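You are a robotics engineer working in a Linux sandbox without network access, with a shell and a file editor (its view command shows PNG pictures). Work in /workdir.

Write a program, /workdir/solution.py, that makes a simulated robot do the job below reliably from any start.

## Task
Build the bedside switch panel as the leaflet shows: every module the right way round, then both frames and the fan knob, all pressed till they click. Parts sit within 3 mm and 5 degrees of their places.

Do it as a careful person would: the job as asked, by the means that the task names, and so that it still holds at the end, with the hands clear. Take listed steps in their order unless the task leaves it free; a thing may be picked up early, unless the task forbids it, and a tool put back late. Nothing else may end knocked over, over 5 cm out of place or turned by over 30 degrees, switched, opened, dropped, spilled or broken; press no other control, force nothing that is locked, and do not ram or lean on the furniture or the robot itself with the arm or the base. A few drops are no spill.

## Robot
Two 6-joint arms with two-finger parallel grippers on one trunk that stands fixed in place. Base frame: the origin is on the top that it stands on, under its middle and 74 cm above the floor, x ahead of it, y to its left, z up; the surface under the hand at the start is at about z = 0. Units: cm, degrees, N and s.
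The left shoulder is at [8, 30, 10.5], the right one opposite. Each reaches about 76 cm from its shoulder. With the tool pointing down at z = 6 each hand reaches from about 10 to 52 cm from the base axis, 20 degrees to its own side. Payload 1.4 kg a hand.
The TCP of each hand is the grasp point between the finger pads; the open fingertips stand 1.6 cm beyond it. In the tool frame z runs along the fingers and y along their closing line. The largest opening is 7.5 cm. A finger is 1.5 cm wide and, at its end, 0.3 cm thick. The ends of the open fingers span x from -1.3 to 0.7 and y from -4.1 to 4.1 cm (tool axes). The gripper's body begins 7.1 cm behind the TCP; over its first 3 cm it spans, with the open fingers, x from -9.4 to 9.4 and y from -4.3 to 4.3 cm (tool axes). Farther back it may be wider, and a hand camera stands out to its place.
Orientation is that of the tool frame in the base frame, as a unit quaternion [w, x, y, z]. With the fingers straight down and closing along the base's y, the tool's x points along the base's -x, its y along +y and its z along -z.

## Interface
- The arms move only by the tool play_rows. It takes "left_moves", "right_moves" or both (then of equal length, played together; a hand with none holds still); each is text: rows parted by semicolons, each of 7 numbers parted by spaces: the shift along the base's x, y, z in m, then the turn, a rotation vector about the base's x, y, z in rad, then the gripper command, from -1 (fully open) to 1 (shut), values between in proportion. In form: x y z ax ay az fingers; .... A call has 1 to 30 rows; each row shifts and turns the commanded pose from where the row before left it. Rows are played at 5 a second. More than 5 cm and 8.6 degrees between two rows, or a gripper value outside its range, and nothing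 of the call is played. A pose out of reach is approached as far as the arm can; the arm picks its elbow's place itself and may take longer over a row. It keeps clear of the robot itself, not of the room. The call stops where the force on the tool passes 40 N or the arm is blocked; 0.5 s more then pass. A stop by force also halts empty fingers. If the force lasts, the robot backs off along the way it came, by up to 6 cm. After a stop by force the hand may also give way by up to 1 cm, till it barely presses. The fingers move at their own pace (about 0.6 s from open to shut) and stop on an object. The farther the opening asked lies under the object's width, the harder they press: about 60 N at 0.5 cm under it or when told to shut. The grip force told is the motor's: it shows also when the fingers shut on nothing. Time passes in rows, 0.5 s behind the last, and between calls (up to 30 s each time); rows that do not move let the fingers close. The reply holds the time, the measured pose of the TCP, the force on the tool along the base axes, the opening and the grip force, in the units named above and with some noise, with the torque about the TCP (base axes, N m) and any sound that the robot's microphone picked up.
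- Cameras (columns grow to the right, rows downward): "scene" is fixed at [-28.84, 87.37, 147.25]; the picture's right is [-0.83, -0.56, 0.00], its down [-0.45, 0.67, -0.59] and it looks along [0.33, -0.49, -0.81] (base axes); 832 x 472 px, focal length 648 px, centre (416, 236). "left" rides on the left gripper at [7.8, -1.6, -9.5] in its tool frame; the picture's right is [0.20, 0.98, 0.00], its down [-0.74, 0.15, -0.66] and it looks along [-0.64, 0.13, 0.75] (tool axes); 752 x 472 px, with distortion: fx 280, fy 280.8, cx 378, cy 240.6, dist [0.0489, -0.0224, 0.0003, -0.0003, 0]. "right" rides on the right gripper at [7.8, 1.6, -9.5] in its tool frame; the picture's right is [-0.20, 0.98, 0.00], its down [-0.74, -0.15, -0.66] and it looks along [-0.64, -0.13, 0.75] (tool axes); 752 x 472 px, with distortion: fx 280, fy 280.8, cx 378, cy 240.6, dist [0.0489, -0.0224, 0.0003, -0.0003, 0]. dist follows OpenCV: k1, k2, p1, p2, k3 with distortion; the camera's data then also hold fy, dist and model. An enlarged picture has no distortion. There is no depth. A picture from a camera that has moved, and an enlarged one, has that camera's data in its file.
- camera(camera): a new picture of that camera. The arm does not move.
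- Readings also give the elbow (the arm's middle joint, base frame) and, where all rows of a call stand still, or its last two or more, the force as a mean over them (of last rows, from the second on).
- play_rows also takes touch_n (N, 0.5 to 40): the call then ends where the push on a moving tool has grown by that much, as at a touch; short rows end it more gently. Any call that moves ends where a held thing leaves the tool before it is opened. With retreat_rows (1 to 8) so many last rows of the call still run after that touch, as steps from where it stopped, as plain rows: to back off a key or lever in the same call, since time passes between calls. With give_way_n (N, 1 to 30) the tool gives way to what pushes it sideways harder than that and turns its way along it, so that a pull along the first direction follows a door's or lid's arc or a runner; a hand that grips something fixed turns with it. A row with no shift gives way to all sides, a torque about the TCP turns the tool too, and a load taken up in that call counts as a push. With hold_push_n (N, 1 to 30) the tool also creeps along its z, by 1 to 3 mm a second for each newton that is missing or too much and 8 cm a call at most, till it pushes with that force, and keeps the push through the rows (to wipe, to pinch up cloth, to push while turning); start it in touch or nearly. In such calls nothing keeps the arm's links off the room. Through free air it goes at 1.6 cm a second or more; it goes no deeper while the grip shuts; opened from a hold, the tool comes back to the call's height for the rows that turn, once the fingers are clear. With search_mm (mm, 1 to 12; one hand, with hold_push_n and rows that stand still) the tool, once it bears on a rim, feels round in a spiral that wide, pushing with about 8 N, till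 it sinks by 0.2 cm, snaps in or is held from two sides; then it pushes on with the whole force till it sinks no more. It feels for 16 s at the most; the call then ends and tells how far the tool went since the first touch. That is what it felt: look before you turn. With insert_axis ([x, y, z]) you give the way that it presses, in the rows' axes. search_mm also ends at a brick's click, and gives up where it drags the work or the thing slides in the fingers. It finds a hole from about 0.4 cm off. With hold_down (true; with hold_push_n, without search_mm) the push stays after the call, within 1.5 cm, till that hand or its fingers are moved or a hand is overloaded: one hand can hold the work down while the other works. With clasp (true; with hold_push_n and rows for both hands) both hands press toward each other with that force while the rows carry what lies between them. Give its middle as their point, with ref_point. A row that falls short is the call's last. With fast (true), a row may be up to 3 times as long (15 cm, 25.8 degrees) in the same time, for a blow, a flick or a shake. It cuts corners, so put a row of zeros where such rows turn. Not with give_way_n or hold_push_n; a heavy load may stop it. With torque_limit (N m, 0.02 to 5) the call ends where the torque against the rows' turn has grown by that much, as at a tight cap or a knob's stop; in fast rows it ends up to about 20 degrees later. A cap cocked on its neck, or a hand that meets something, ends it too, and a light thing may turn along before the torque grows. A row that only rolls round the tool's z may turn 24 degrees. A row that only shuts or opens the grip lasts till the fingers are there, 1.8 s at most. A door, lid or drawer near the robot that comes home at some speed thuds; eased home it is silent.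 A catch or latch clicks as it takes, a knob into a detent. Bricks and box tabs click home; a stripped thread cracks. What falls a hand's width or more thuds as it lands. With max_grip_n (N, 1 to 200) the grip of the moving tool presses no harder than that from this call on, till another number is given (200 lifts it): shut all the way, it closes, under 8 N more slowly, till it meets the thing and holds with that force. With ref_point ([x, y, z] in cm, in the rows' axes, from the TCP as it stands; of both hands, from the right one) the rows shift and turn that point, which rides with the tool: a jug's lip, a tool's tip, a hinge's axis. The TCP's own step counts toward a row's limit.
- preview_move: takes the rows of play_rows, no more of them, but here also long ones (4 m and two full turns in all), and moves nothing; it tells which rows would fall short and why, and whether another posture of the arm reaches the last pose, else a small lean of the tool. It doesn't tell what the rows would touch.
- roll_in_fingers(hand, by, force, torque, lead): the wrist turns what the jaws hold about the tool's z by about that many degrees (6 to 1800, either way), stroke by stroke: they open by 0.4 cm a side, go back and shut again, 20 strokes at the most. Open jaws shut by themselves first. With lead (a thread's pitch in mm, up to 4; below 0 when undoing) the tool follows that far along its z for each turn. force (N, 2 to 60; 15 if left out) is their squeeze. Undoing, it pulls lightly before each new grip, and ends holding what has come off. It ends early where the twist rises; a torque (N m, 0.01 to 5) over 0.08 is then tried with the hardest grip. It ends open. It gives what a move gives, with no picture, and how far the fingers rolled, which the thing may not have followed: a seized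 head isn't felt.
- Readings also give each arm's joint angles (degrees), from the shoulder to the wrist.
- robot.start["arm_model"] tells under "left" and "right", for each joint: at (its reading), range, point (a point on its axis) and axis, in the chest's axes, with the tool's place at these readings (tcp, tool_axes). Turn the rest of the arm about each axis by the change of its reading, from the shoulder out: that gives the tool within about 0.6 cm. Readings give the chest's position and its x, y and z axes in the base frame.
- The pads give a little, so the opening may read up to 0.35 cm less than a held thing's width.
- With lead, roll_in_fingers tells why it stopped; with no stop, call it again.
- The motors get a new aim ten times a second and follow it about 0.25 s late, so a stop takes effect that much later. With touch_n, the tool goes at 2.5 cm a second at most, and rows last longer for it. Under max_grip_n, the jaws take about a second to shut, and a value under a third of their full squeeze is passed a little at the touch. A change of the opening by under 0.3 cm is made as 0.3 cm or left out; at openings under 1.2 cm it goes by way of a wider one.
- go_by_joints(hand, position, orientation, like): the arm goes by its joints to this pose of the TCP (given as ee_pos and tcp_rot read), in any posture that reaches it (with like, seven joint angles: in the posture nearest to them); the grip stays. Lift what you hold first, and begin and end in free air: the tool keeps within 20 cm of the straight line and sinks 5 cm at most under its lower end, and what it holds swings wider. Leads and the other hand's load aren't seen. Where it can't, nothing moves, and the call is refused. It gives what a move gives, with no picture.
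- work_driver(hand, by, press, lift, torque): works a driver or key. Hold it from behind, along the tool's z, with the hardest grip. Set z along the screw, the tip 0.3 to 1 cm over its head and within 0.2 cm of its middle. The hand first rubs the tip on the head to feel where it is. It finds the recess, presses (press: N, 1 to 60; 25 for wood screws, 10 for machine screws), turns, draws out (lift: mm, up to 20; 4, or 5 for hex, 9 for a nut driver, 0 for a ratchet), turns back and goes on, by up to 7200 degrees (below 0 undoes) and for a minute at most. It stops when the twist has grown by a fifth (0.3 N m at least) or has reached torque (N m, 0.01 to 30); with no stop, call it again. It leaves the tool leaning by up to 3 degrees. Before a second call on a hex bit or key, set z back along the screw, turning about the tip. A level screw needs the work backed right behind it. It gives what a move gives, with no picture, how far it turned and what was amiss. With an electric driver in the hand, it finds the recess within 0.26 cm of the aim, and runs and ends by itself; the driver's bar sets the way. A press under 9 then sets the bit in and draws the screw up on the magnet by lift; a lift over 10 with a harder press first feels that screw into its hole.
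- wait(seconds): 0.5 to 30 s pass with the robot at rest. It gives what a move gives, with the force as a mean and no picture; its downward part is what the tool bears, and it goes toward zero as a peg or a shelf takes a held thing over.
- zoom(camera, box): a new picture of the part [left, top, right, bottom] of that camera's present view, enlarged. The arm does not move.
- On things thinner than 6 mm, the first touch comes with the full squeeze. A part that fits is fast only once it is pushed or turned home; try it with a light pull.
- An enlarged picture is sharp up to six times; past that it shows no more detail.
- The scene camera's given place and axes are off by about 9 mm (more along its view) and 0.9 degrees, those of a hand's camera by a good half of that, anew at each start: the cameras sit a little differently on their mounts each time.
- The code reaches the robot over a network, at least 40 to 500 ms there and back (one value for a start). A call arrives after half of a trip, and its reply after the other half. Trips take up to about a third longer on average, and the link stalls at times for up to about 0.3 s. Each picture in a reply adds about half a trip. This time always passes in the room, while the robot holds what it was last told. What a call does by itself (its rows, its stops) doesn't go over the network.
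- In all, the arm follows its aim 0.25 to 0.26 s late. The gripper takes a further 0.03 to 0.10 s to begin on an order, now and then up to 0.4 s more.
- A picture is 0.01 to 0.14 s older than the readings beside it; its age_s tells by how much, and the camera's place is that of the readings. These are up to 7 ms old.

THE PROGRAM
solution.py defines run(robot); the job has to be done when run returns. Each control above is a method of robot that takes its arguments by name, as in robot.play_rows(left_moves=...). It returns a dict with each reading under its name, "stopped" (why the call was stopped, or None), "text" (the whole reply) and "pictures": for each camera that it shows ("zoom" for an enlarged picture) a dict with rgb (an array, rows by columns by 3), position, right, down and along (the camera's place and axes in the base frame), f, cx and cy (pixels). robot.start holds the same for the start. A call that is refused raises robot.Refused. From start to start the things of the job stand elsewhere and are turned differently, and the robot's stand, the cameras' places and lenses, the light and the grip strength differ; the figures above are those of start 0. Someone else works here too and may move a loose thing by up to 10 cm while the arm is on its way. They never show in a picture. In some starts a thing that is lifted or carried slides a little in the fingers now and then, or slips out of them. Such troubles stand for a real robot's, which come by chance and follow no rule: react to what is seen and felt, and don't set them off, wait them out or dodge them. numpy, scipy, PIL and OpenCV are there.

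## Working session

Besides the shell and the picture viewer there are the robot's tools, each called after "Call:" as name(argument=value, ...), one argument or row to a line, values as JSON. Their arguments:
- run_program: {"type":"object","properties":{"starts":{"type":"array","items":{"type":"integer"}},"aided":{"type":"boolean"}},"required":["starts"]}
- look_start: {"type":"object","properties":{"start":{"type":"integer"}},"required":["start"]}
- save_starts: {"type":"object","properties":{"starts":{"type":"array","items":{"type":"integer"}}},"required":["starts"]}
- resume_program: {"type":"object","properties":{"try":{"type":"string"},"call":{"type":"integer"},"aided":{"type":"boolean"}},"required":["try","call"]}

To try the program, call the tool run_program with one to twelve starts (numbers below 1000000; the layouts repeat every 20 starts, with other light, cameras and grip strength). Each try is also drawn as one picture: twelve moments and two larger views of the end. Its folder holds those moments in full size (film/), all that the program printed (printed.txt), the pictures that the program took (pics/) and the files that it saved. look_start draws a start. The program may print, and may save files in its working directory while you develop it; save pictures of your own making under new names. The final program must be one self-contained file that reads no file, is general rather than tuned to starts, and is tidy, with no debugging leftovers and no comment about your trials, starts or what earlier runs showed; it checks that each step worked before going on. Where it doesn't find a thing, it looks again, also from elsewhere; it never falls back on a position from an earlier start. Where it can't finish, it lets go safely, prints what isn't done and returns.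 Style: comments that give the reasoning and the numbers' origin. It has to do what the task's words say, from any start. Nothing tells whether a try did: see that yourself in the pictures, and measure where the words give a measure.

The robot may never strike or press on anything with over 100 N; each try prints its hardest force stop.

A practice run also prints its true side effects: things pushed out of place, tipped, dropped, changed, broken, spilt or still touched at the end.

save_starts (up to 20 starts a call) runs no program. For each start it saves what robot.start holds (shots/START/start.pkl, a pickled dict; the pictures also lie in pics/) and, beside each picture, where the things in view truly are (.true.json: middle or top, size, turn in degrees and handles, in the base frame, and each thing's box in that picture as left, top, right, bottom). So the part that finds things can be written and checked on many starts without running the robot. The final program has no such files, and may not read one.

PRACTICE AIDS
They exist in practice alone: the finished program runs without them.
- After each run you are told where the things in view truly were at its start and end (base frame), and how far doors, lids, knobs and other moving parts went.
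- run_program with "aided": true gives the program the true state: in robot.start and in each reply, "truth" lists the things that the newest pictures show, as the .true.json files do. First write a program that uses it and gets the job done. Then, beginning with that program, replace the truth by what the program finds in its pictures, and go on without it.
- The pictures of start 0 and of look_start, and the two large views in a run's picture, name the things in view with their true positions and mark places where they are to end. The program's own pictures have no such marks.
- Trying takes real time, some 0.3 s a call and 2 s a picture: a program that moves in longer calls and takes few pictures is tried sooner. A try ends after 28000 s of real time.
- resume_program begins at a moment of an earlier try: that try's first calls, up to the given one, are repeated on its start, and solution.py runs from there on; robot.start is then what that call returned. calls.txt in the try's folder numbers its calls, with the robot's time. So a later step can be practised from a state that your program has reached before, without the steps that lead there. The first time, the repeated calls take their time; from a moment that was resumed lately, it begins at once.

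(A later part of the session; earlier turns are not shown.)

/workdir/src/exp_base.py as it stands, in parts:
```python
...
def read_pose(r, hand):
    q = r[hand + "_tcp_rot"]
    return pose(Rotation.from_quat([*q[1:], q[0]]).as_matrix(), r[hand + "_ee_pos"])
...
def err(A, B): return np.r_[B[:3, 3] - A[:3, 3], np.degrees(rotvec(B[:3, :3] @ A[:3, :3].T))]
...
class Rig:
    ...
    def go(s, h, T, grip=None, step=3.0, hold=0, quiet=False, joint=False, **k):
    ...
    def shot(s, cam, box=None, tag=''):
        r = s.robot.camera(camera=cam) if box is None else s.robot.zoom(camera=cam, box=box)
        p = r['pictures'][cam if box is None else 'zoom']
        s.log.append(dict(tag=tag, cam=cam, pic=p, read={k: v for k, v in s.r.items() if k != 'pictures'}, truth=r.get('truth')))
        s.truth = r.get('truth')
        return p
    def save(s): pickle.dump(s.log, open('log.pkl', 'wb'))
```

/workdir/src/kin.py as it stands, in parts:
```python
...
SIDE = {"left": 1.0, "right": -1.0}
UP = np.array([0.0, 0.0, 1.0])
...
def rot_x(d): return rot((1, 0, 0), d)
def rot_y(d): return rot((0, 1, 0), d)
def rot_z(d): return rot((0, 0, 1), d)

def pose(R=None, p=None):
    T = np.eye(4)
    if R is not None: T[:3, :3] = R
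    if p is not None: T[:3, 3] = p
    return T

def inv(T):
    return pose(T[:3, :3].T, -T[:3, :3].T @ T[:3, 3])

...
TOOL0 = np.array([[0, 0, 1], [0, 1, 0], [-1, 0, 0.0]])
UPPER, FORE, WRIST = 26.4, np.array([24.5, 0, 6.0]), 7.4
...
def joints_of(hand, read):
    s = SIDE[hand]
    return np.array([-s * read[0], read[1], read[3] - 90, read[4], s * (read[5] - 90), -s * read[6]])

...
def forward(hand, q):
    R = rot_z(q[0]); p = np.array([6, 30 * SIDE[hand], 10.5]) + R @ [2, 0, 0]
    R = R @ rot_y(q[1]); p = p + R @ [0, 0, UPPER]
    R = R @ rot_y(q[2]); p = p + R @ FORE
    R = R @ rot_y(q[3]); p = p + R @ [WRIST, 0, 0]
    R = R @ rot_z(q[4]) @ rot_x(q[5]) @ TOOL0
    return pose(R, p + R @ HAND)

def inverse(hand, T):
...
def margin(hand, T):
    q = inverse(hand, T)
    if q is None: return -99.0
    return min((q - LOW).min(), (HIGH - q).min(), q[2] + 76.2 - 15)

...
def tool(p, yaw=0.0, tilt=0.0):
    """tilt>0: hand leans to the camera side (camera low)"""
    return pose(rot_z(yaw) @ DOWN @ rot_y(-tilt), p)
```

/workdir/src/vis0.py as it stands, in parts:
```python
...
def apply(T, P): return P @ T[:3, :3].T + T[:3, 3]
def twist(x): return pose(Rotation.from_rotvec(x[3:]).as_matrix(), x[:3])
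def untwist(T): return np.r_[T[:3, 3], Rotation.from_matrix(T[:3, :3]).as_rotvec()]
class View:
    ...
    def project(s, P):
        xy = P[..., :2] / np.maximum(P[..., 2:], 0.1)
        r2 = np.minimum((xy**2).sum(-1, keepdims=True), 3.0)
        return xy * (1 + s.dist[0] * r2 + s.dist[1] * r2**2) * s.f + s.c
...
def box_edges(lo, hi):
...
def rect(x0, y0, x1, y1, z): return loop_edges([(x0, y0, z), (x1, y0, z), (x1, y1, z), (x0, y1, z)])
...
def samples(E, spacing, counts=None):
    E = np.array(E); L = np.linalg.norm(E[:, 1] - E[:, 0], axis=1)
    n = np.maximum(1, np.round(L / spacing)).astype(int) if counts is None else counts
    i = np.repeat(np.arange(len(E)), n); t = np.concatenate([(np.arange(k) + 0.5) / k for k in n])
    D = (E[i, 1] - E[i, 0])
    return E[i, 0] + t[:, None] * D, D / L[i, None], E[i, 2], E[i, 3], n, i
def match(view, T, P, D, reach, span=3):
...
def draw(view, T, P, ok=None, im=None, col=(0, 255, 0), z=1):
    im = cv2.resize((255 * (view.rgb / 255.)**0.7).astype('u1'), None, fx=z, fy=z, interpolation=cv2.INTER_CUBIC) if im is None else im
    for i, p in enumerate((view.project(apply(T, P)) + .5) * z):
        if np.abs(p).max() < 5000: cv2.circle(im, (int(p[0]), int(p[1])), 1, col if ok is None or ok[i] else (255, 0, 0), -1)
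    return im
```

```bash
cd /workdir; cat > tmp/lib.py <<'E'
exec(open('/workdir/src/kin.py').read()+open('/workdir/src/exp_base.py').read()+open('/workdir/src/vis0.py').read())
import glob,json
def panel_edges(a=dict(pitch=2.23,row=4.3,outer=2.25,inner=1.96,wall=0.12,rim=0.2,W=10,H=9.5)):
    E=[e for e in box_edges((-a['W'],-a['H'],-4),(a['W'],a['H'],0)) if e[0][2]==0 and e[1][2]==0]
    E=[[e[0],e[1],UP,UP] for e in E]
    for v,cuts in ((a['row'],(-3,-2,-1,1,2,3)),(-a['row'],(-3,-2,-1,0,1,3))):
        for i,j in zip(cuts,cuts[1:]):
            E+=rect(i*a['pitch']+a['wall'],v-a['inner'],j*a['pitch']-a['wall'],v+a['inner'],a['rim'])
    return E
def finger_mask(h,shape=(472,752)):
    m=np.zeros(shape,'u1')
    P=np.array([[290,170],[70,350],[130,472],[640,472],[640,400],[465,200],[425,230],[420,380],[270,400],[315,200]])
    if h=='right': P[:,0]=755-P[:,0]
    cv2.fillPoly(m,[P],1);return cv2.dilate(m,np.ones((21,21)))
def fit(view,T,P,D,mask,reaches=(24,16,10,6,4,3,2,2),prior=None):
    for reach in reaches:
        uv,n,off,g=match(view,T,P,D,reach)
        ok=(uv[:,0]>5)&(uv[:,0]<view.w-5)&(uv[:,1]>5)&(uv[:,1]<view.h-5)
        ok[ok]&=mask[uv[ok,1].astype(int),uv[ok,0].astype(int)]==0
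        T0=T;Q=apply(T,P)
        J=np.stack([((view.project(apply(twist(1e-4*e),Q))-uv)*n).sum(1)/1e-4 for e in np.eye(6)],1)
        x=np.zeros(6)
        for s in (reach/2,reach/3,reach/4,reach/4):
            r=off-(J@x)[:,None]
            w=np.minimum(g,0.6)**2*np.exp(-r**2/(2*s*s));W=w.sum(1)
            t=(w*off).sum(1)/(W+1e-9);W=W/(W+0.02)*ok
            x=np.linalg.solve((J*W[:,None]).T@J+np.diag([1,1,1,300,300,300])*reach/2,(J*W[:,None]).T@t)
        T=twist(x)@T
    return T,W,t-J@x
def coarse(view,T,P,D,mask,R=40):
    im=cv2.GaussianBlur(view.img,(0,0),1.0)
    gx=cv2.Sobel(im,-1,1,0)/8;gy=cv2.Sobel(im,-1,0,1)/8
    maps=[cv2.GaussianBlur(np.minimum(np.linalg.norm(gx*np.cos(a)+gy*np.sin(a),axis=-1),0.15)-np.minimum(np.linalg.norm(-gx*np.sin(a)+gy*np.cos(a),axis=-1),0.15),(0,0),2)*(1-mask) for a in np.arange(8)*np.pi/8]
    maps=np.pad(np.array(maps),((0,0),(2*R,2*R),(2*R,2*R)))
    best=(-1,None)
    for yaw in range(-6,7,2):
      for dz in (-.7,0,.7):
        T1=T@pose(rot_z(yaw),[0,0,dz])
        uv=view.project(apply(T1,P));t=view.project(apply(T1,P+.02*D))-uv
        k=np.round((np.arctan2(t[:,1],t[:,0])+np.pi/2)/(np.pi/8)).astype(int)%8
        S=0
        for (u,v),kk in zip(uv.astype(int),k):
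            if -R<u<view.w+R and -R<v<view.h+R: S=S+maps[kk,v+R:v+3*R,u+R:u+3*R]
        i=np.unravel_index(S.argmax(),S.shape)
        if S.max()>best[0]: best=(S.max(),pose(Rotation.from_rotvec([-(i[0]-R)/view.f[1]*.85,(i[1]-R)/view.f[0]*.85,0]).as_matrix())@T1)
    return best[1]
E
cat > tmp/f1.py <<'E'
exec(open('/workdir/tmp/lib.py').read())
P,D,_,_,cnt,_=samples(panel_edges(),0.5)
res=[]
for s in (4,11,3):
    L=pickle.load(open(f'/workdir/runs/009_start{s}/log.pkl','rb'));ims=[];last={}
    for k,e in enumerate(L):
        for t in e['truth']:
            if t['name'] in('switch panel','fan knob'):
                if last.get(t['name'])!=t['centre']: print(s,k,e['read']['time'],t['name'],t['centre'],t['yaw'],t['tilt'])
                last[t['name']]=t['centre']
        t=[t for t in e['truth'] if t['name']=='switch panel'][0]
        W=pose(rot_z(t['yaw']),t['centre'][:2]+[4.0]);v=View(e['pic']);m=finger_mask(e['cam'])
        T=coarse(v,inv(v.T)@W,P,D,m);T,w,r=fit(v,T,P,D,m,(10,8,6,4,3,2,2))
        C=W@inv(T);tool_r=read_pose(e['read'],e['cam']);tool_t=C@inv(v.T)@tool_r
        q=joints_of(e['cam'],e['read'][e['cam']+'_joint angles'])
        print(s,k,e['cam'][0],'n%d rms%.2f'%(w.sum(),np.sqrt((w*r*r).sum()/w.sum())),err(tool_r,tool_t),inverse(e['cam'],tool_t)-q, q.round())
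        res.append((s,k,e['cam'],q,tool_r,tool_t,T,w.sum(),v.T,W))
        ims.append(cv2.resize(draw(v,T,P,w>.5),None,fx=.5,fy=.5,interpolation=cv2.INTER_AREA))
    cv2.imwrite(f'/workdir/tmp/f{s}.png',np.vstack([np.hstack(ims[i:i+4]) for i in range(0,28,4)])[...,::-1])
pickle.dump(res,open('/workdir/tmp/res.pkl','wb'))
E
python3 tmp/f1.py > tmp/o.txt; grep -E "panel|knob" tmp/o.txt; grep -E "^4 " tmp/o.txt
```

```text
4 0 5.0 switch panel [33.8, -2.2, 2.1] -94.0 0
4 0 5.0 fan knob [25.9, -18.5, 1.7] -90.0 0
11 0 5.0 switch panel [32.3, -6.4, 2.1] -91.0 0
11 0 5.0 fan knob [17.8, -21.4, 1.7] 139.0 0
11 3 17.3 switch panel [36.1, -8.4, 2.1] -90.0 0
3 0 5.3 switch panel [26.0, -6.8, 2.1] 179.0 0
3 0 5.3 fan knob [21.2, -20.1, 1.4] -153.0 31
3 10 42.4 fan knob [12.1, -24.2, 0.9] -157.0 0
4 0 5.0 switch panel [33.8, -2.2, 2.1] -94.0 0
4 0 5.0 fan knob [25.9, -18.5, 1.7] -90.0 0
4 0 l n194 rms0.26 [ 0.09 -0.99 -0.7   2.15  2.75  3.03] [  0.21  10.01 -16.18   9.33  -1.09  -2.91] [-61.  42. -43.  83.  -2.  12.]
4 1 l n178 rms0.25 [ 0.3   0.92 -0.75 -0.75  2.44  1.91] [ 2.14  0.78  0.2   0.58 -1.99 -0.69] [-40.  16.  -1.  51.  14. -29.]
4 2 l n294 rms0.27 [ 0.31  1.18 -0.77  1.02  2.81  2.53] [ 2.14  0.17  1.26  1.01 -1.66 -0.8 ] [-57.  22. -18.  70.   4. -14.]
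4 3 l n202 rms0.35 [-0.12 -0.83 -0.66  2.28  2.55  3.1 ] [-0.13  5.18 -5.77  3.77 -0.99 -3.26] [-59.  23. -10.  74.  -3.  42.]
4 4 l n245 rms0.31 [ 0.31  1.24 -0.81  0.78  2.63  2.29] [ 2.4   0.17  1.41  0.52 -1.77 -0.43] [-57.  17.  -1.  60.   7. -25.]
4 5 l n123 rms0.59 [ 0.06 -0.46  0.39 -1.93  6.23  1.43] [ 2.49  3.38 -5.19  4.48 -5.95  0.01] [-50.  10.   4.  65.  15. -53.]
4 6 l n186 rms0.30 [ 0.26  0.97 -0.46  0.85  2.05  3.04] [ 2.09  0.57  0.69  0.82 -0.98 -1.  ] [-47.  23. -12.  80.   0. -15.]
4 7 l n214 rms0.32 [-0.19 -1.16 -0.82  1.46  4.02  2.15] [-0.71  4.75 -5.03  3.12 -0.67 -3.55] [-48.  14.  -4.  55. -15.  30.]
4 8 l n194 rms0.26 [ 0.59  1.16 -0.99  0.01  2.09  1.69] [ 1.92 -0.7   2.82 -0.65 -1.7  -0.65] [-58.  38. -40.  67.  26. -44.]
4 9 l n71 rms0.49 [ 0.2  -0.14 -2.35  7.83 -0.48  5.32] [-1.75  6.88 -6.37  4.69  6.03 -5.78] [-60.  28. -15.  58. -18.  42.]
4 10 l n164 rms0.51 [ 0.34 -0.75 -0.52 -0.8   1.87  1.41] [ 0.52  2.52 -2.47  0.77 -1.91 -1.07] [-52.  18.  -7.  75.  20. -81.]
4 11 l n206 rms0.19 [ 0.05  1.4  -0.71  1.82  1.46  3.49] [ 1.83  0.29  1.63  0.65 -0.57 -1.7 ] [-60.  21. -10.  84.   8.  55.]
4 12 l n201 rms0.30 [-0.08  0.95 -0.61  1.36  2.96  2.75] [ 1.63  1.36 -0.2   1.85 -1.06 -1.19] [-46.  20. -10.  74.  -4.  31.]
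4 13 l n213 rms0.32 [-0.09  1.32 -0.87  1.88  2.59  3.27] [ 1.31  1.46 -0.51  2.3  -0.76 -1.95] [-49.  35. -29.  82.   2.  96.]
4 14 r n175 rms0.40 [ 0.25  1.09 -1.05 -4.15  3.23  2.07] [ 1.72  6.64 -7.31  5.96 -1.3  -1.15] [ 32.  10.   4.  47.  11. -20.]
4 15 r n340 rms0.26 [ 0.2  -0.74 -0.85 -1.89  2.77  1.81] [-1.3   3.42 -2.05  3.81  0.16 -3.7 ] [ 33.   5.   7.  70.  28. -74.]
4 16 r n289 rms0.26 [ 0.13 -0.47 -1.12 -2.28  3.2   2.35] [-0.59  4.16 -3.92  4.91  0.26 -3.29] [ 25.  15.   1.  52.  24. -47.]
4 17 r n268 rms0.22 [ 0.89 -1.51 -0.75 -3.88  3.25  2.23] [-2.46  2.65 -1.37  3.48  0.04 -4.79] [ 56.  20.  -5.  76.  -4. -61.]
4 18 r n250 rms0.21 [ 0.29 -0.97 -1.23 -3.68  4.14  2.6 ] [-1.4   4.36 -3.11  4.24  0.59 -3.99] [34.  6.  7. 54.  0. -1.]
4 19 r n164 rms0.54 [ 0.24 -1.63  0.17 -2.14  4.79  1.69] [-2.69  1.48 -3.    4.44  3.14 -4.54] [ 57.  32. -29.  81. -22.  75.]
4 20 r n248 rms0.26 [ 0.09 -0.57 -1.03 -2.26  3.01  2.19] [-0.75  3.8  -3.02  4.3   0.06 -3.34] [ 29.  10.   6.  59.  26. -57.]
4 21 r n108 rms0.28 [ 0.68  0.78 -1.22 -3.33  2.55  2.24] [  0.3    9.7  -14.11   9.39  -0.16  -2.24] [ 43.  33. -32.  71.  20. -48.]
4 22 r n250 rms0.54 [ 0.93 -1.22 -1.73 -4.96  5.04  2.94] [-3.06  5.78 -4.21  5.13  2.84 -5.35] [45. -1. 18. 41. -5.  8.]
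4 23 r n210 rms0.21 [ 0.37 -1.15 -1.21 -3.96  4.49  2.64] [-1.69  4.55 -3.96  4.74  0.95 -4.38] [38. 13.  0. 55. -8. 20.]
4 24 r n245 rms0.15 [ 0.51 -1.3  -1.1  -3.56  3.36  2.28] [-1.49  4.75 -5.52  6.18  0.28 -3.81] [ 39.  31. -30.  71.   8. -25.]
4 25 r n131 rms0.49 [ 0.53 -2.29 -0.53  0.55 -4.68  3.48] [-0.88 -7.12 10.76 -7.45 -3.88 -4.61] [ 66.  11.  11.  68. -14. -90.]
4 26 r n141 rms0.62 [ 0.4  -1.69 -0.62 -2.81  6.38  0.98] [-3.31  3.39 -4.33  5.91  3.97 -3.74] [ 52.  24. -12.  63. -22.  55.]
4 27 r n163 rms0.50 [ 0.56  0.48 -0.46  0.78  3.6   2.49] [-1.34  4.39 -5.21  2.55  3.01 -3.72] [ 45.  28. -19.  79.  -6.  82.]
```

View /workdir/tmp/f4.png

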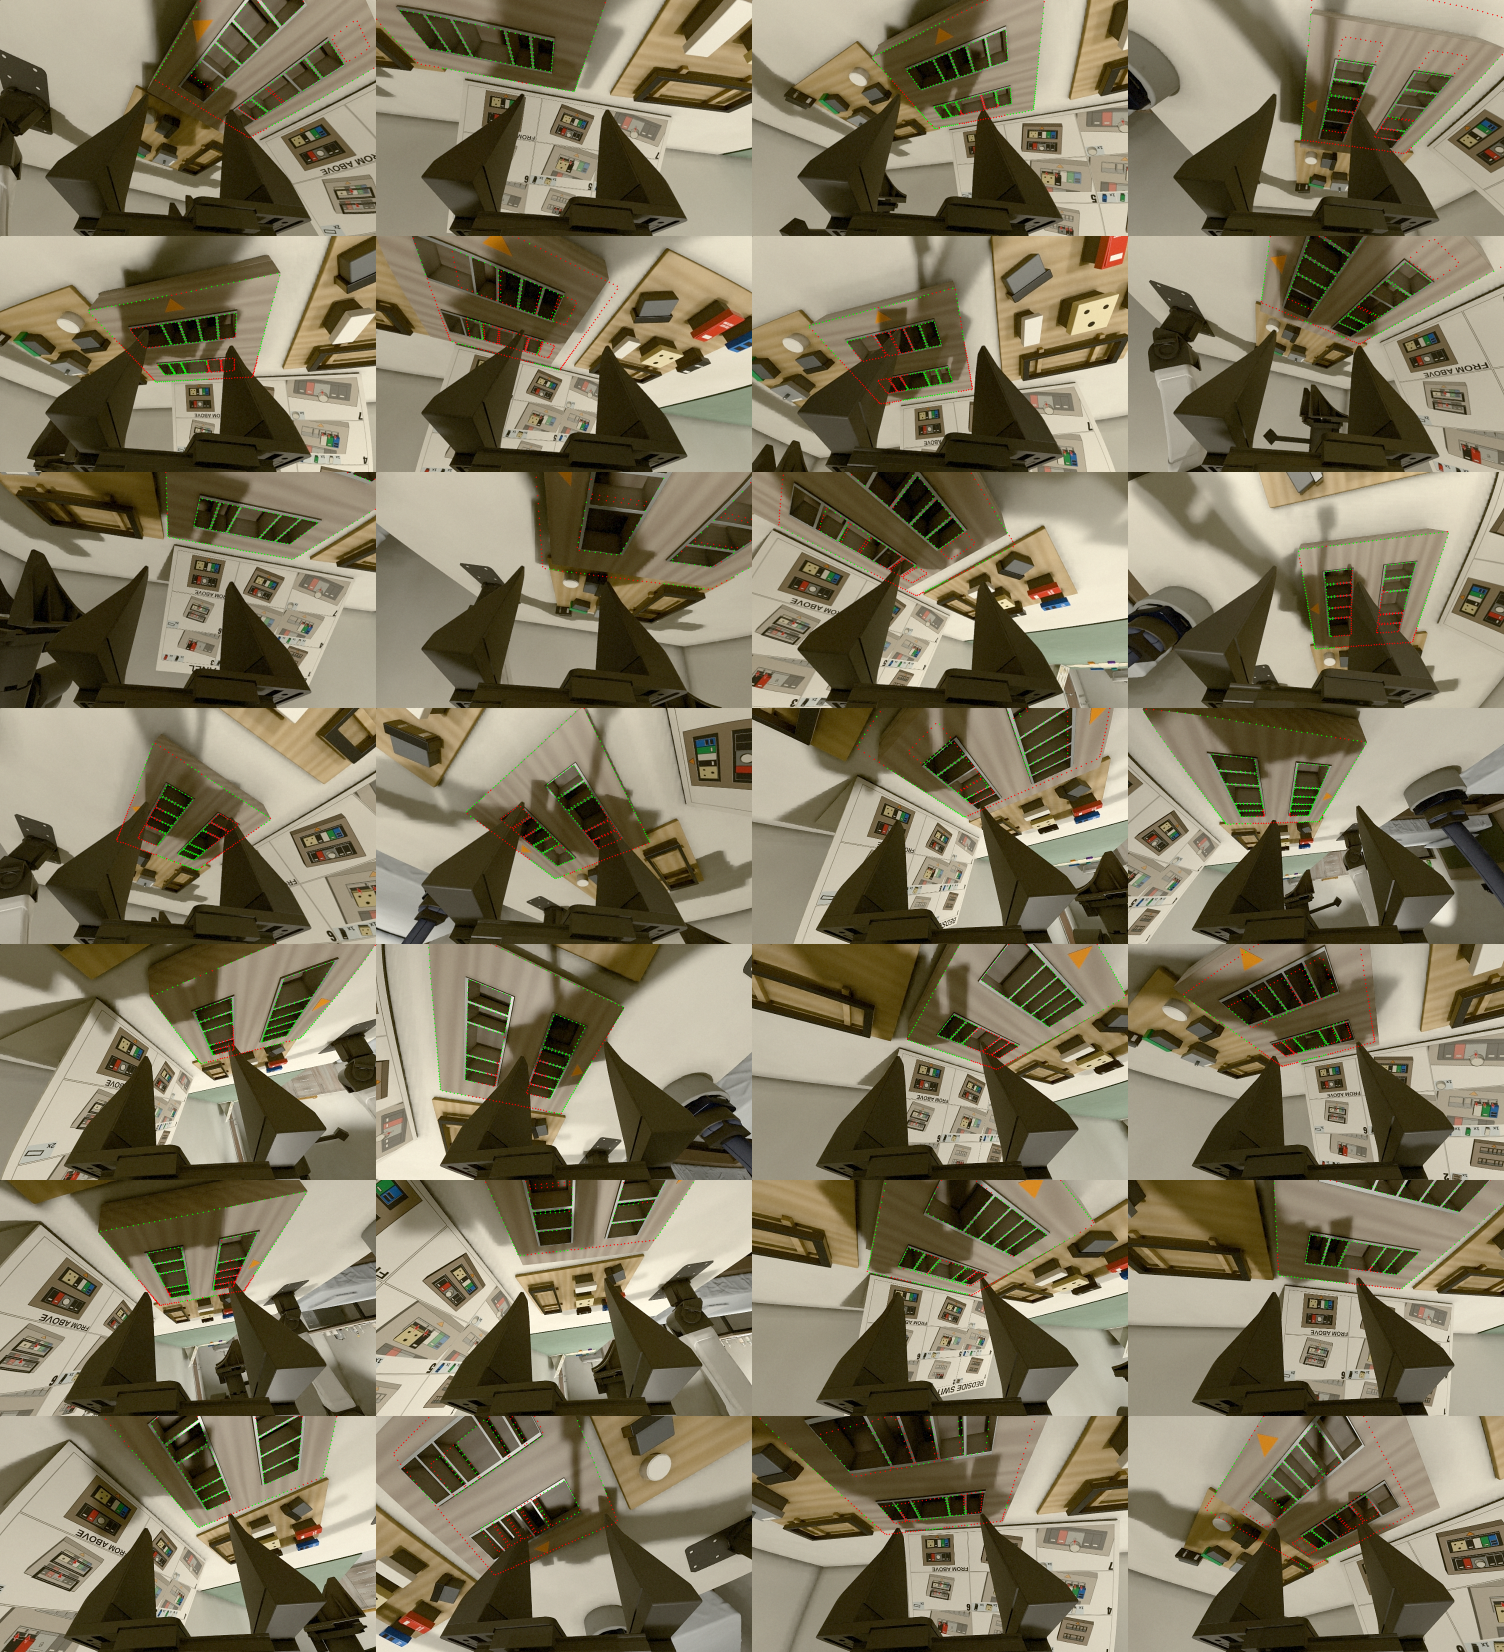

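```bash
cd /workdir; cat >> tmp/lib.py <<'E'
from scipy.optimize import least_squares
def levers(q):
    """gravity levers about joints 2..6 (cm) of simple point masses"""
    R=rot_y(q[1]); p2=np.zeros(3); p3=R@[0,0,UPPER]; a=[np.array([0,1.,0])]*3
    R=R@rot_y(q[2]); p4=p3+R@FORE; R=R@rot_y(q[3]); p5=p4+R@[WRIST,0,0]; a5=R[:,2]
    R=R@rot_z(q[4]); a6=R[:,0]; R=R@rot_x(q[5])@TOOL0
    ms=[(1.5,(p2+p3)/2,1),(1.0,(p3+p4)/2,2),(0.47,(p4+p5)/2,3),(0.4,p5,4),(0.7,p5+R@[0.5,0,8],5)]
    out=[]
    for j,(o,ax) in enumerate(zip((p2,p3,p4,p5,p5),a+[a5,a6]),1):
        out.append(sum(m*9.81*np.cross(c-o,[0,0,-1])@ax/100 for m,c,k in ms if k>=j))
    return np.r_[0,out]
E
cat > tmp/f2.py <<'E'
exec(open('/workdir/tmp/lib.py').read())
P,D,_,_,cnt,_=samples(panel_edges(),0.5)
res=pickle.load(open('/workdir/tmp/res.pkl','rb'))
out=[]
for s in (4,11,3):
  L=pickle.load(open(f'/workdir/runs/009_start{s}/log.pkl','rb'))
  for h in SIDE:
    R=[list(r) for r in res if r[0]==s and r[2]==h]
    def pred(x,r):
        q=r[3];X=inv(r[4])@r[8]
        dq=x[:6]+np.r_[0,x[6:9],0,0]*levers(q)
        return pose(rot_z(x[15]),r[9][:3,3])@pose(None,-r[9][:3,3])@forward(h,inverse(h,r[4])+dq)@X@twist(np.r_[x[9:12],np.radians(x[12:15])])
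    def resid(x,prior=True):
        o=[]
        for r in R:
            e=untwist(inv(r[9]@inv(r[6]))@pred(x,r));o.append(np.r_[e[:3]/0.1,np.degrees(e[3:])/0.4])
        return np.r_[np.concatenate(o),x/np.r_[[2]*6,.3,.3,.5,[.35]*3,[.4]*3,.3]] if prior else np.array(o)
    x=np.zeros(16)
    for it in range(3):
        x=least_squares(resid,x,loss='cauchy',f_scale=[3,1.5,1.5][it]).x
        for r in R:
            e=L[r[1]];v=View(e['pic']);m=finger_mask(h)
            best=None
            for T in (inv(pred(x,r))@r[9],r[6]):
                T,w,rr=fit(v,T,P,D,m,(10,8,6,4,3,2,2))
                if best is None or w.sum()>best[1]: best=(T,w.sum())
            r[6],r[7]=best
    x=least_squares(resid,x,loss='cauchy',f_scale=2).x
    E=resid(x,False)*[.1,.1,.1,.4,.4,.4]
    print(s,h,'off',x[:6],'sag',x[6:9],'cam',x[9:15],x[15:],'\n   med abs',np.median(abs(E),0),'max',abs(E).max(0))
    for r in R: out.append(r+[x])
pickle.dump(out,open('/workdir/tmp/res2.pkl','wb'))
print(levers(R[0][3]))
E
python3 tmp/f2.py
```

```text
4 left off [ 1.56 -0.33  1.23  1.38 -0.61 -2.78] sag [ 0.06 -0.05  0.27] cam [ 0.05  0.07  0.31  0.17 -0.29 -0.45] [-1.51] 
   med abs [0.04 0.05 0.01 0.15 0.17 0.09] max [0.08 0.1  0.07 0.47 0.43 0.28]
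4 right off [-2.07  4.98 -5.34  5.34  0.65 -4.05] sag [-0.18  0.28  0.15] cam [ 0.31 -0.2   0.46  0.41  0.05 -0.16] [0.32] 
   med abs [0.14 0.14 0.13 0.17 0.25 0.1 ] max [2.93 0.83 0.34 5.29 8.35 5.9 ]
11 left off [ 0.86  0.98 -0.71  1.47 -0.12  3.11] sag [-0.01  0.05  0.02] cam [-0.28  0.41  0.38  0.65 -0.57 -0.15] [-0.31] 
   med abs [0.08 0.06 0.04 0.15 0.21 0.14] max [1.13 1.31 0.43 3.7  1.92 0.3 ]
11 right off [ 0.49  0.83 -0.34  0.03 -1.18 -0.66] sag [-0.01 -0.    0.11] cam [ 0.22  0.59 -0.98 -0.98  0.09 -0.03] [-0.19] 
   med abs [0.1  0.08 0.1  0.17 0.26 0.22] max [0.85 0.8  0.52 1.69 2.27 0.58]
3 left off [-0.18 -0.09 -0.17 -0.08 -0.07  0.33] sag [0.07 0.   0.26] cam [-0.08 -0.   -0.05 -0.41 -0.09 -0.03] [0.88] 
   med abs [0.08 0.06 0.04 0.1  0.12 0.12] max [0.12 0.17 0.07 0.51 0.3  0.37]
3 right off [ 1.43  0.03 -0.39 -0.15 -2.4  -2.68] sag [ 0.04 -0.04  0.37] cam [ 0.68  0.32  0.02  0.42  0.18 -0.08] [-0.29] 
   med abs [0.03 0.04 0.07 0.07 0.14 0.13] max [0.27 0.14 0.11 0.46 0.68 0.36]
[ 0.    6.07  5.05 -0.07 -0.11 -0.  ]
```

```bash
cd /workdir
cat > tmp/k2.py <<'E'
exec(open('/workdir/tmp/lib.py').read())
for nadir in ((12,24),(20,24),(28,24),(20,10),(28,10),(20,40)):
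  for head in (-120,-90,-60,-30,0,30,60,90,120):
    best=(0,)
    for tilt in range(-40,11,5):
        for z in np.arange(24,40,1.):
            T=tool([0,0,0],head,tilt);T[:3,3]=np.r_[nadir,z]-T[:3,:3]@[7.8,-1.6,-9.5]
            if margin('left',T)>4 and z-tilt*.3>best[0]: best=(z-tilt*.3,z,tilt)
    print('%d:%s'%(head,best[1:] and '%d/%d'%best[1:]),end='  ')
  print(nadir)
E
python3 tmp/k2.py
python3 - <<'E'
exec(open('/workdir/tmp/lib.py').read())
L=pickle.load(open('/workdir/runs/009_start4/log.pkl','rb'))
for e in L[:4]:
    X=inv(read_pose(e['read'],e['cam']))@View(e['pic']).T;print(X[:3,3],X[:3,2]*100)
# mast position from scene pictures
E
```

```text
-120:24/5  -90:24/-5  -60:24/-5  -30:24/-5  0:24/0  30:24/10  60:()  90:()  120:()  (12, 24)
-120:24/-40  -90:24/-15  -60:24/-5  -30:24/-5  0:24/-5  30:24/-10  60:24/-10  90:()  120:()  (20, 24)
-120:28/-40  -90:24/-20  -60:24/0  -30:24/0  0:26/5  30:24/-5  60:24/-20  90:28/-40  120:35/-40  (28, 24)
-120:24/-5  -90:24/0  -60:25/5  -30:24/0  0:24/-5  30:24/-40  60:31/-40  90:()  120:()  (20, 10)
-120:24/-5  -90:24/10  -60:24/10  -30:24/10  0:24/5  30:24/-5  60:29/-40  90:39/-40  120:()  (28, 10)
-120:31/-40  -90:28/-40  -60:25/-40  -30:24/-15  0:24/-5  30:24/-5  60:24/-5  90:24/-10  120:24/-20  (20, 40)
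[ 7.68 -1.65 -9.41] [-64.36  13.17  75.39]
[ 7.79 -1.7  -9.44] [-64.11  13.05  75.63]
[ 7.71 -1.69 -9.39] [-64.21  13.22  75.52]
[ 7.72 -1.58 -9.43] [-64.44  13.28  75.31]
```

```bash
cd /workdir; cat > tmp/f3.py <<'E'
exec(open('/workdir/tmp/lib.py').read())
res=pickle.load(open('/workdir/tmp/res2.pkl','rb'))
for s,h in ((4,'left'),(3,'left'),(3,'right')):
    L=pickle.load(open(f'/workdir/runs/009_start{s}/log.pkl','rb'))
    R=[r for r in res if r[0]==s and r[2]==h]
    print('FK(joints) vs ee', np.array([err(forward(h,r[3]),r[4]) for r in R]).std(0))
    Xs=np.array([untwist(inv(inv(R[0][4])@R[0][8])@inv(r[4])@r[8]) for r in R]);X=inv(R[0][4])@R[0][8]@twist(Xs.mean(0))
    print('X',X[:3,3],X[:3,2]*100,X[:3,0]*100,'std',Xs.std(0)*[1,1,1,57,57,57])
    for src in ('joints','ee','cam'):
        Q=[r[3] if src=='joints' else inverse(h,r[4]) if src=='ee' else inverse(h,r[8]@inv(X)) for r in R]
        Lv=[levers(q) for q in Q]
        def resid(x,prior=True):
            o=[]
            for r,q,lv in zip(R,Q,Lv):
                C=pose(rot_z(x[15]),r[9][:3,3])@pose(None,-r[9][:3,3])@forward(h,q+x[:6]+np.r_[0,x[6:9],0,0]*lv)@X@twist(np.r_[x[9:12],np.radians(x[12:15])])
                e=untwist(inv(X@inv(X))@X@inv(r[9]@inv(r[6]))@C@inv(X));o.append(np.r_[e[:3]/0.1,np.degrees(e[3:])/0.4])
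            return np.r_[np.concatenate(o),x/np.r_[[3]*6,.3,.3,.5,[.35]*3,[.4]*3,.3]] if prior else np.array(o)
        x=least_squares(resid,R[0][10],loss='cauchy',f_scale=2).x
        E=resid(x,False)*[.1,.1,.1,.4,.4,.4];print(src,E.std(0),x[6:9])
E
python3 tmp/f3.py
```

```text
FK(joints) vs ee [0.02 0.02 0.03 0.05 0.06 0.05]
X [ 7.74 -1.65 -9.42] [-64.3   13.11  75.46] [20.12 97.96  0.13] std [0.06 0.05 0.04 0.09 0.05 0.07]
joints [0.06 0.07 0.06 0.11 0.22 0.19] [ 0.05 -0.03  0.32]
ee [0.05 0.06 0.05 0.14 0.22 0.22] [ 0.04 -0.01  0.25]
cam [0.05 0.05 0.06 0.1  0.22 0.21] [ 0.05 -0.04  0.22]
FK(joints) vs ee [0.03 0.02 0.02 0.07 0.06 0.04]
X [ 7.85 -1.56 -9.45] [-64.32  13.2   75.42] [20.12 97.95  0.02] std [0.07 0.04 0.06 0.06 0.05 0.04]
joints [0.08 0.07 0.07 0.16 0.19 0.18] [0.08 0.04 0.35]
ee [0.08 0.07 0.06 0.16 0.22 0.18] [0.07 0.02 0.24]
cam [0.08 0.08 0.06 0.16 0.2  0.18] [0.06 0.04 0.23]
FK(joints) vs ee [0.02 0.02 0.02 0.06 0.04 0.07]
X [ 7.8   1.6  -9.41] [-64.3  -13.45  75.4 ] [-20.43  97.89   0.04] std [0.04 0.02 0.03 0.02 0.05 0.05]
joints [0.07 0.08 0.08 0.19 0.26 0.19] [ 0.01 -0.05  0.38]
ee [0.07 0.07 0.08 0.2  0.26 0.2 ] [ 0.02 -0.05  0.38]
cam [0.07 0.08 0.08 0.21 0.24 0.19] [ 0.02 -0.06  0.34]
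```

```bash
cd /workdir; cat > src/e1.py <<'E'
def look_pose(h, nadir, head, z=26.5):
    for dz in np.arange(0, 6, 0.5):
        for tilt in (0, 5, -5, 10, -10, -15, -20):
            T = tool([0, 0, 0], head, tilt); T[:3, 3] = np.r_[nadir, z - dz] - T[:3, :3] @ [7.8, 0, -9.5]
            if margin(h, T) > 3: return T
def run(robot):
    g = Rig(robot)
    rs = np.random.RandomState(int(robot.start['left_ee_pos'][2] * 100))
    for h in SIDE:
        s = SIDE[h]
        g.go(h, tool([33, 29 * s, 14], 0, 0), quiet=True)
        for nadir, head in (((26, 27), 0), ((11, 27), 0), ((19, 7), -15), ((20, 16), -55), ((31, 17), -100), ((28, 32), -60), ((20, 20), 40)):
            T = look_pose(h, (nadir[0], nadir[1] * s), head * s)
            g.go(h, T, joint=True, quiet=True); g.shot(h, tag='survey')
            if nadir == (11, 27): g.shot(h, [216, 130, 536, 330], tag='fingers')
        parts = [t for t in g.truth if t['centre'][1] * s > 0 and t['name'] not in ('switch panel', 'parts board', 'leaflet')]
        rs.shuffle(parts)
        for t in parts[:4]:
            opts = [tool(np.add(t['centre'], [0, 0, 8]), t['yaw'] + k * 90, tl) for k in range(4) for tl in (0, 10)]
            T = max(opts, key=lambda T: margin(h, T) + rs.uniform(0, 10))
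            if g.go(h, T, joint=True, quiet=True, grip=-0.65) is None: continue
            g.shot(h, [186, 30, 566, 268], tag='close')
        g.go(h, tool([22, 35 * s, 14], 0, 5), joint=True, quiet=True)
    g.save()
E
cat src/kin.py src/exp_base.py src/e1.py > solution.py
```

```text
(no output)
```

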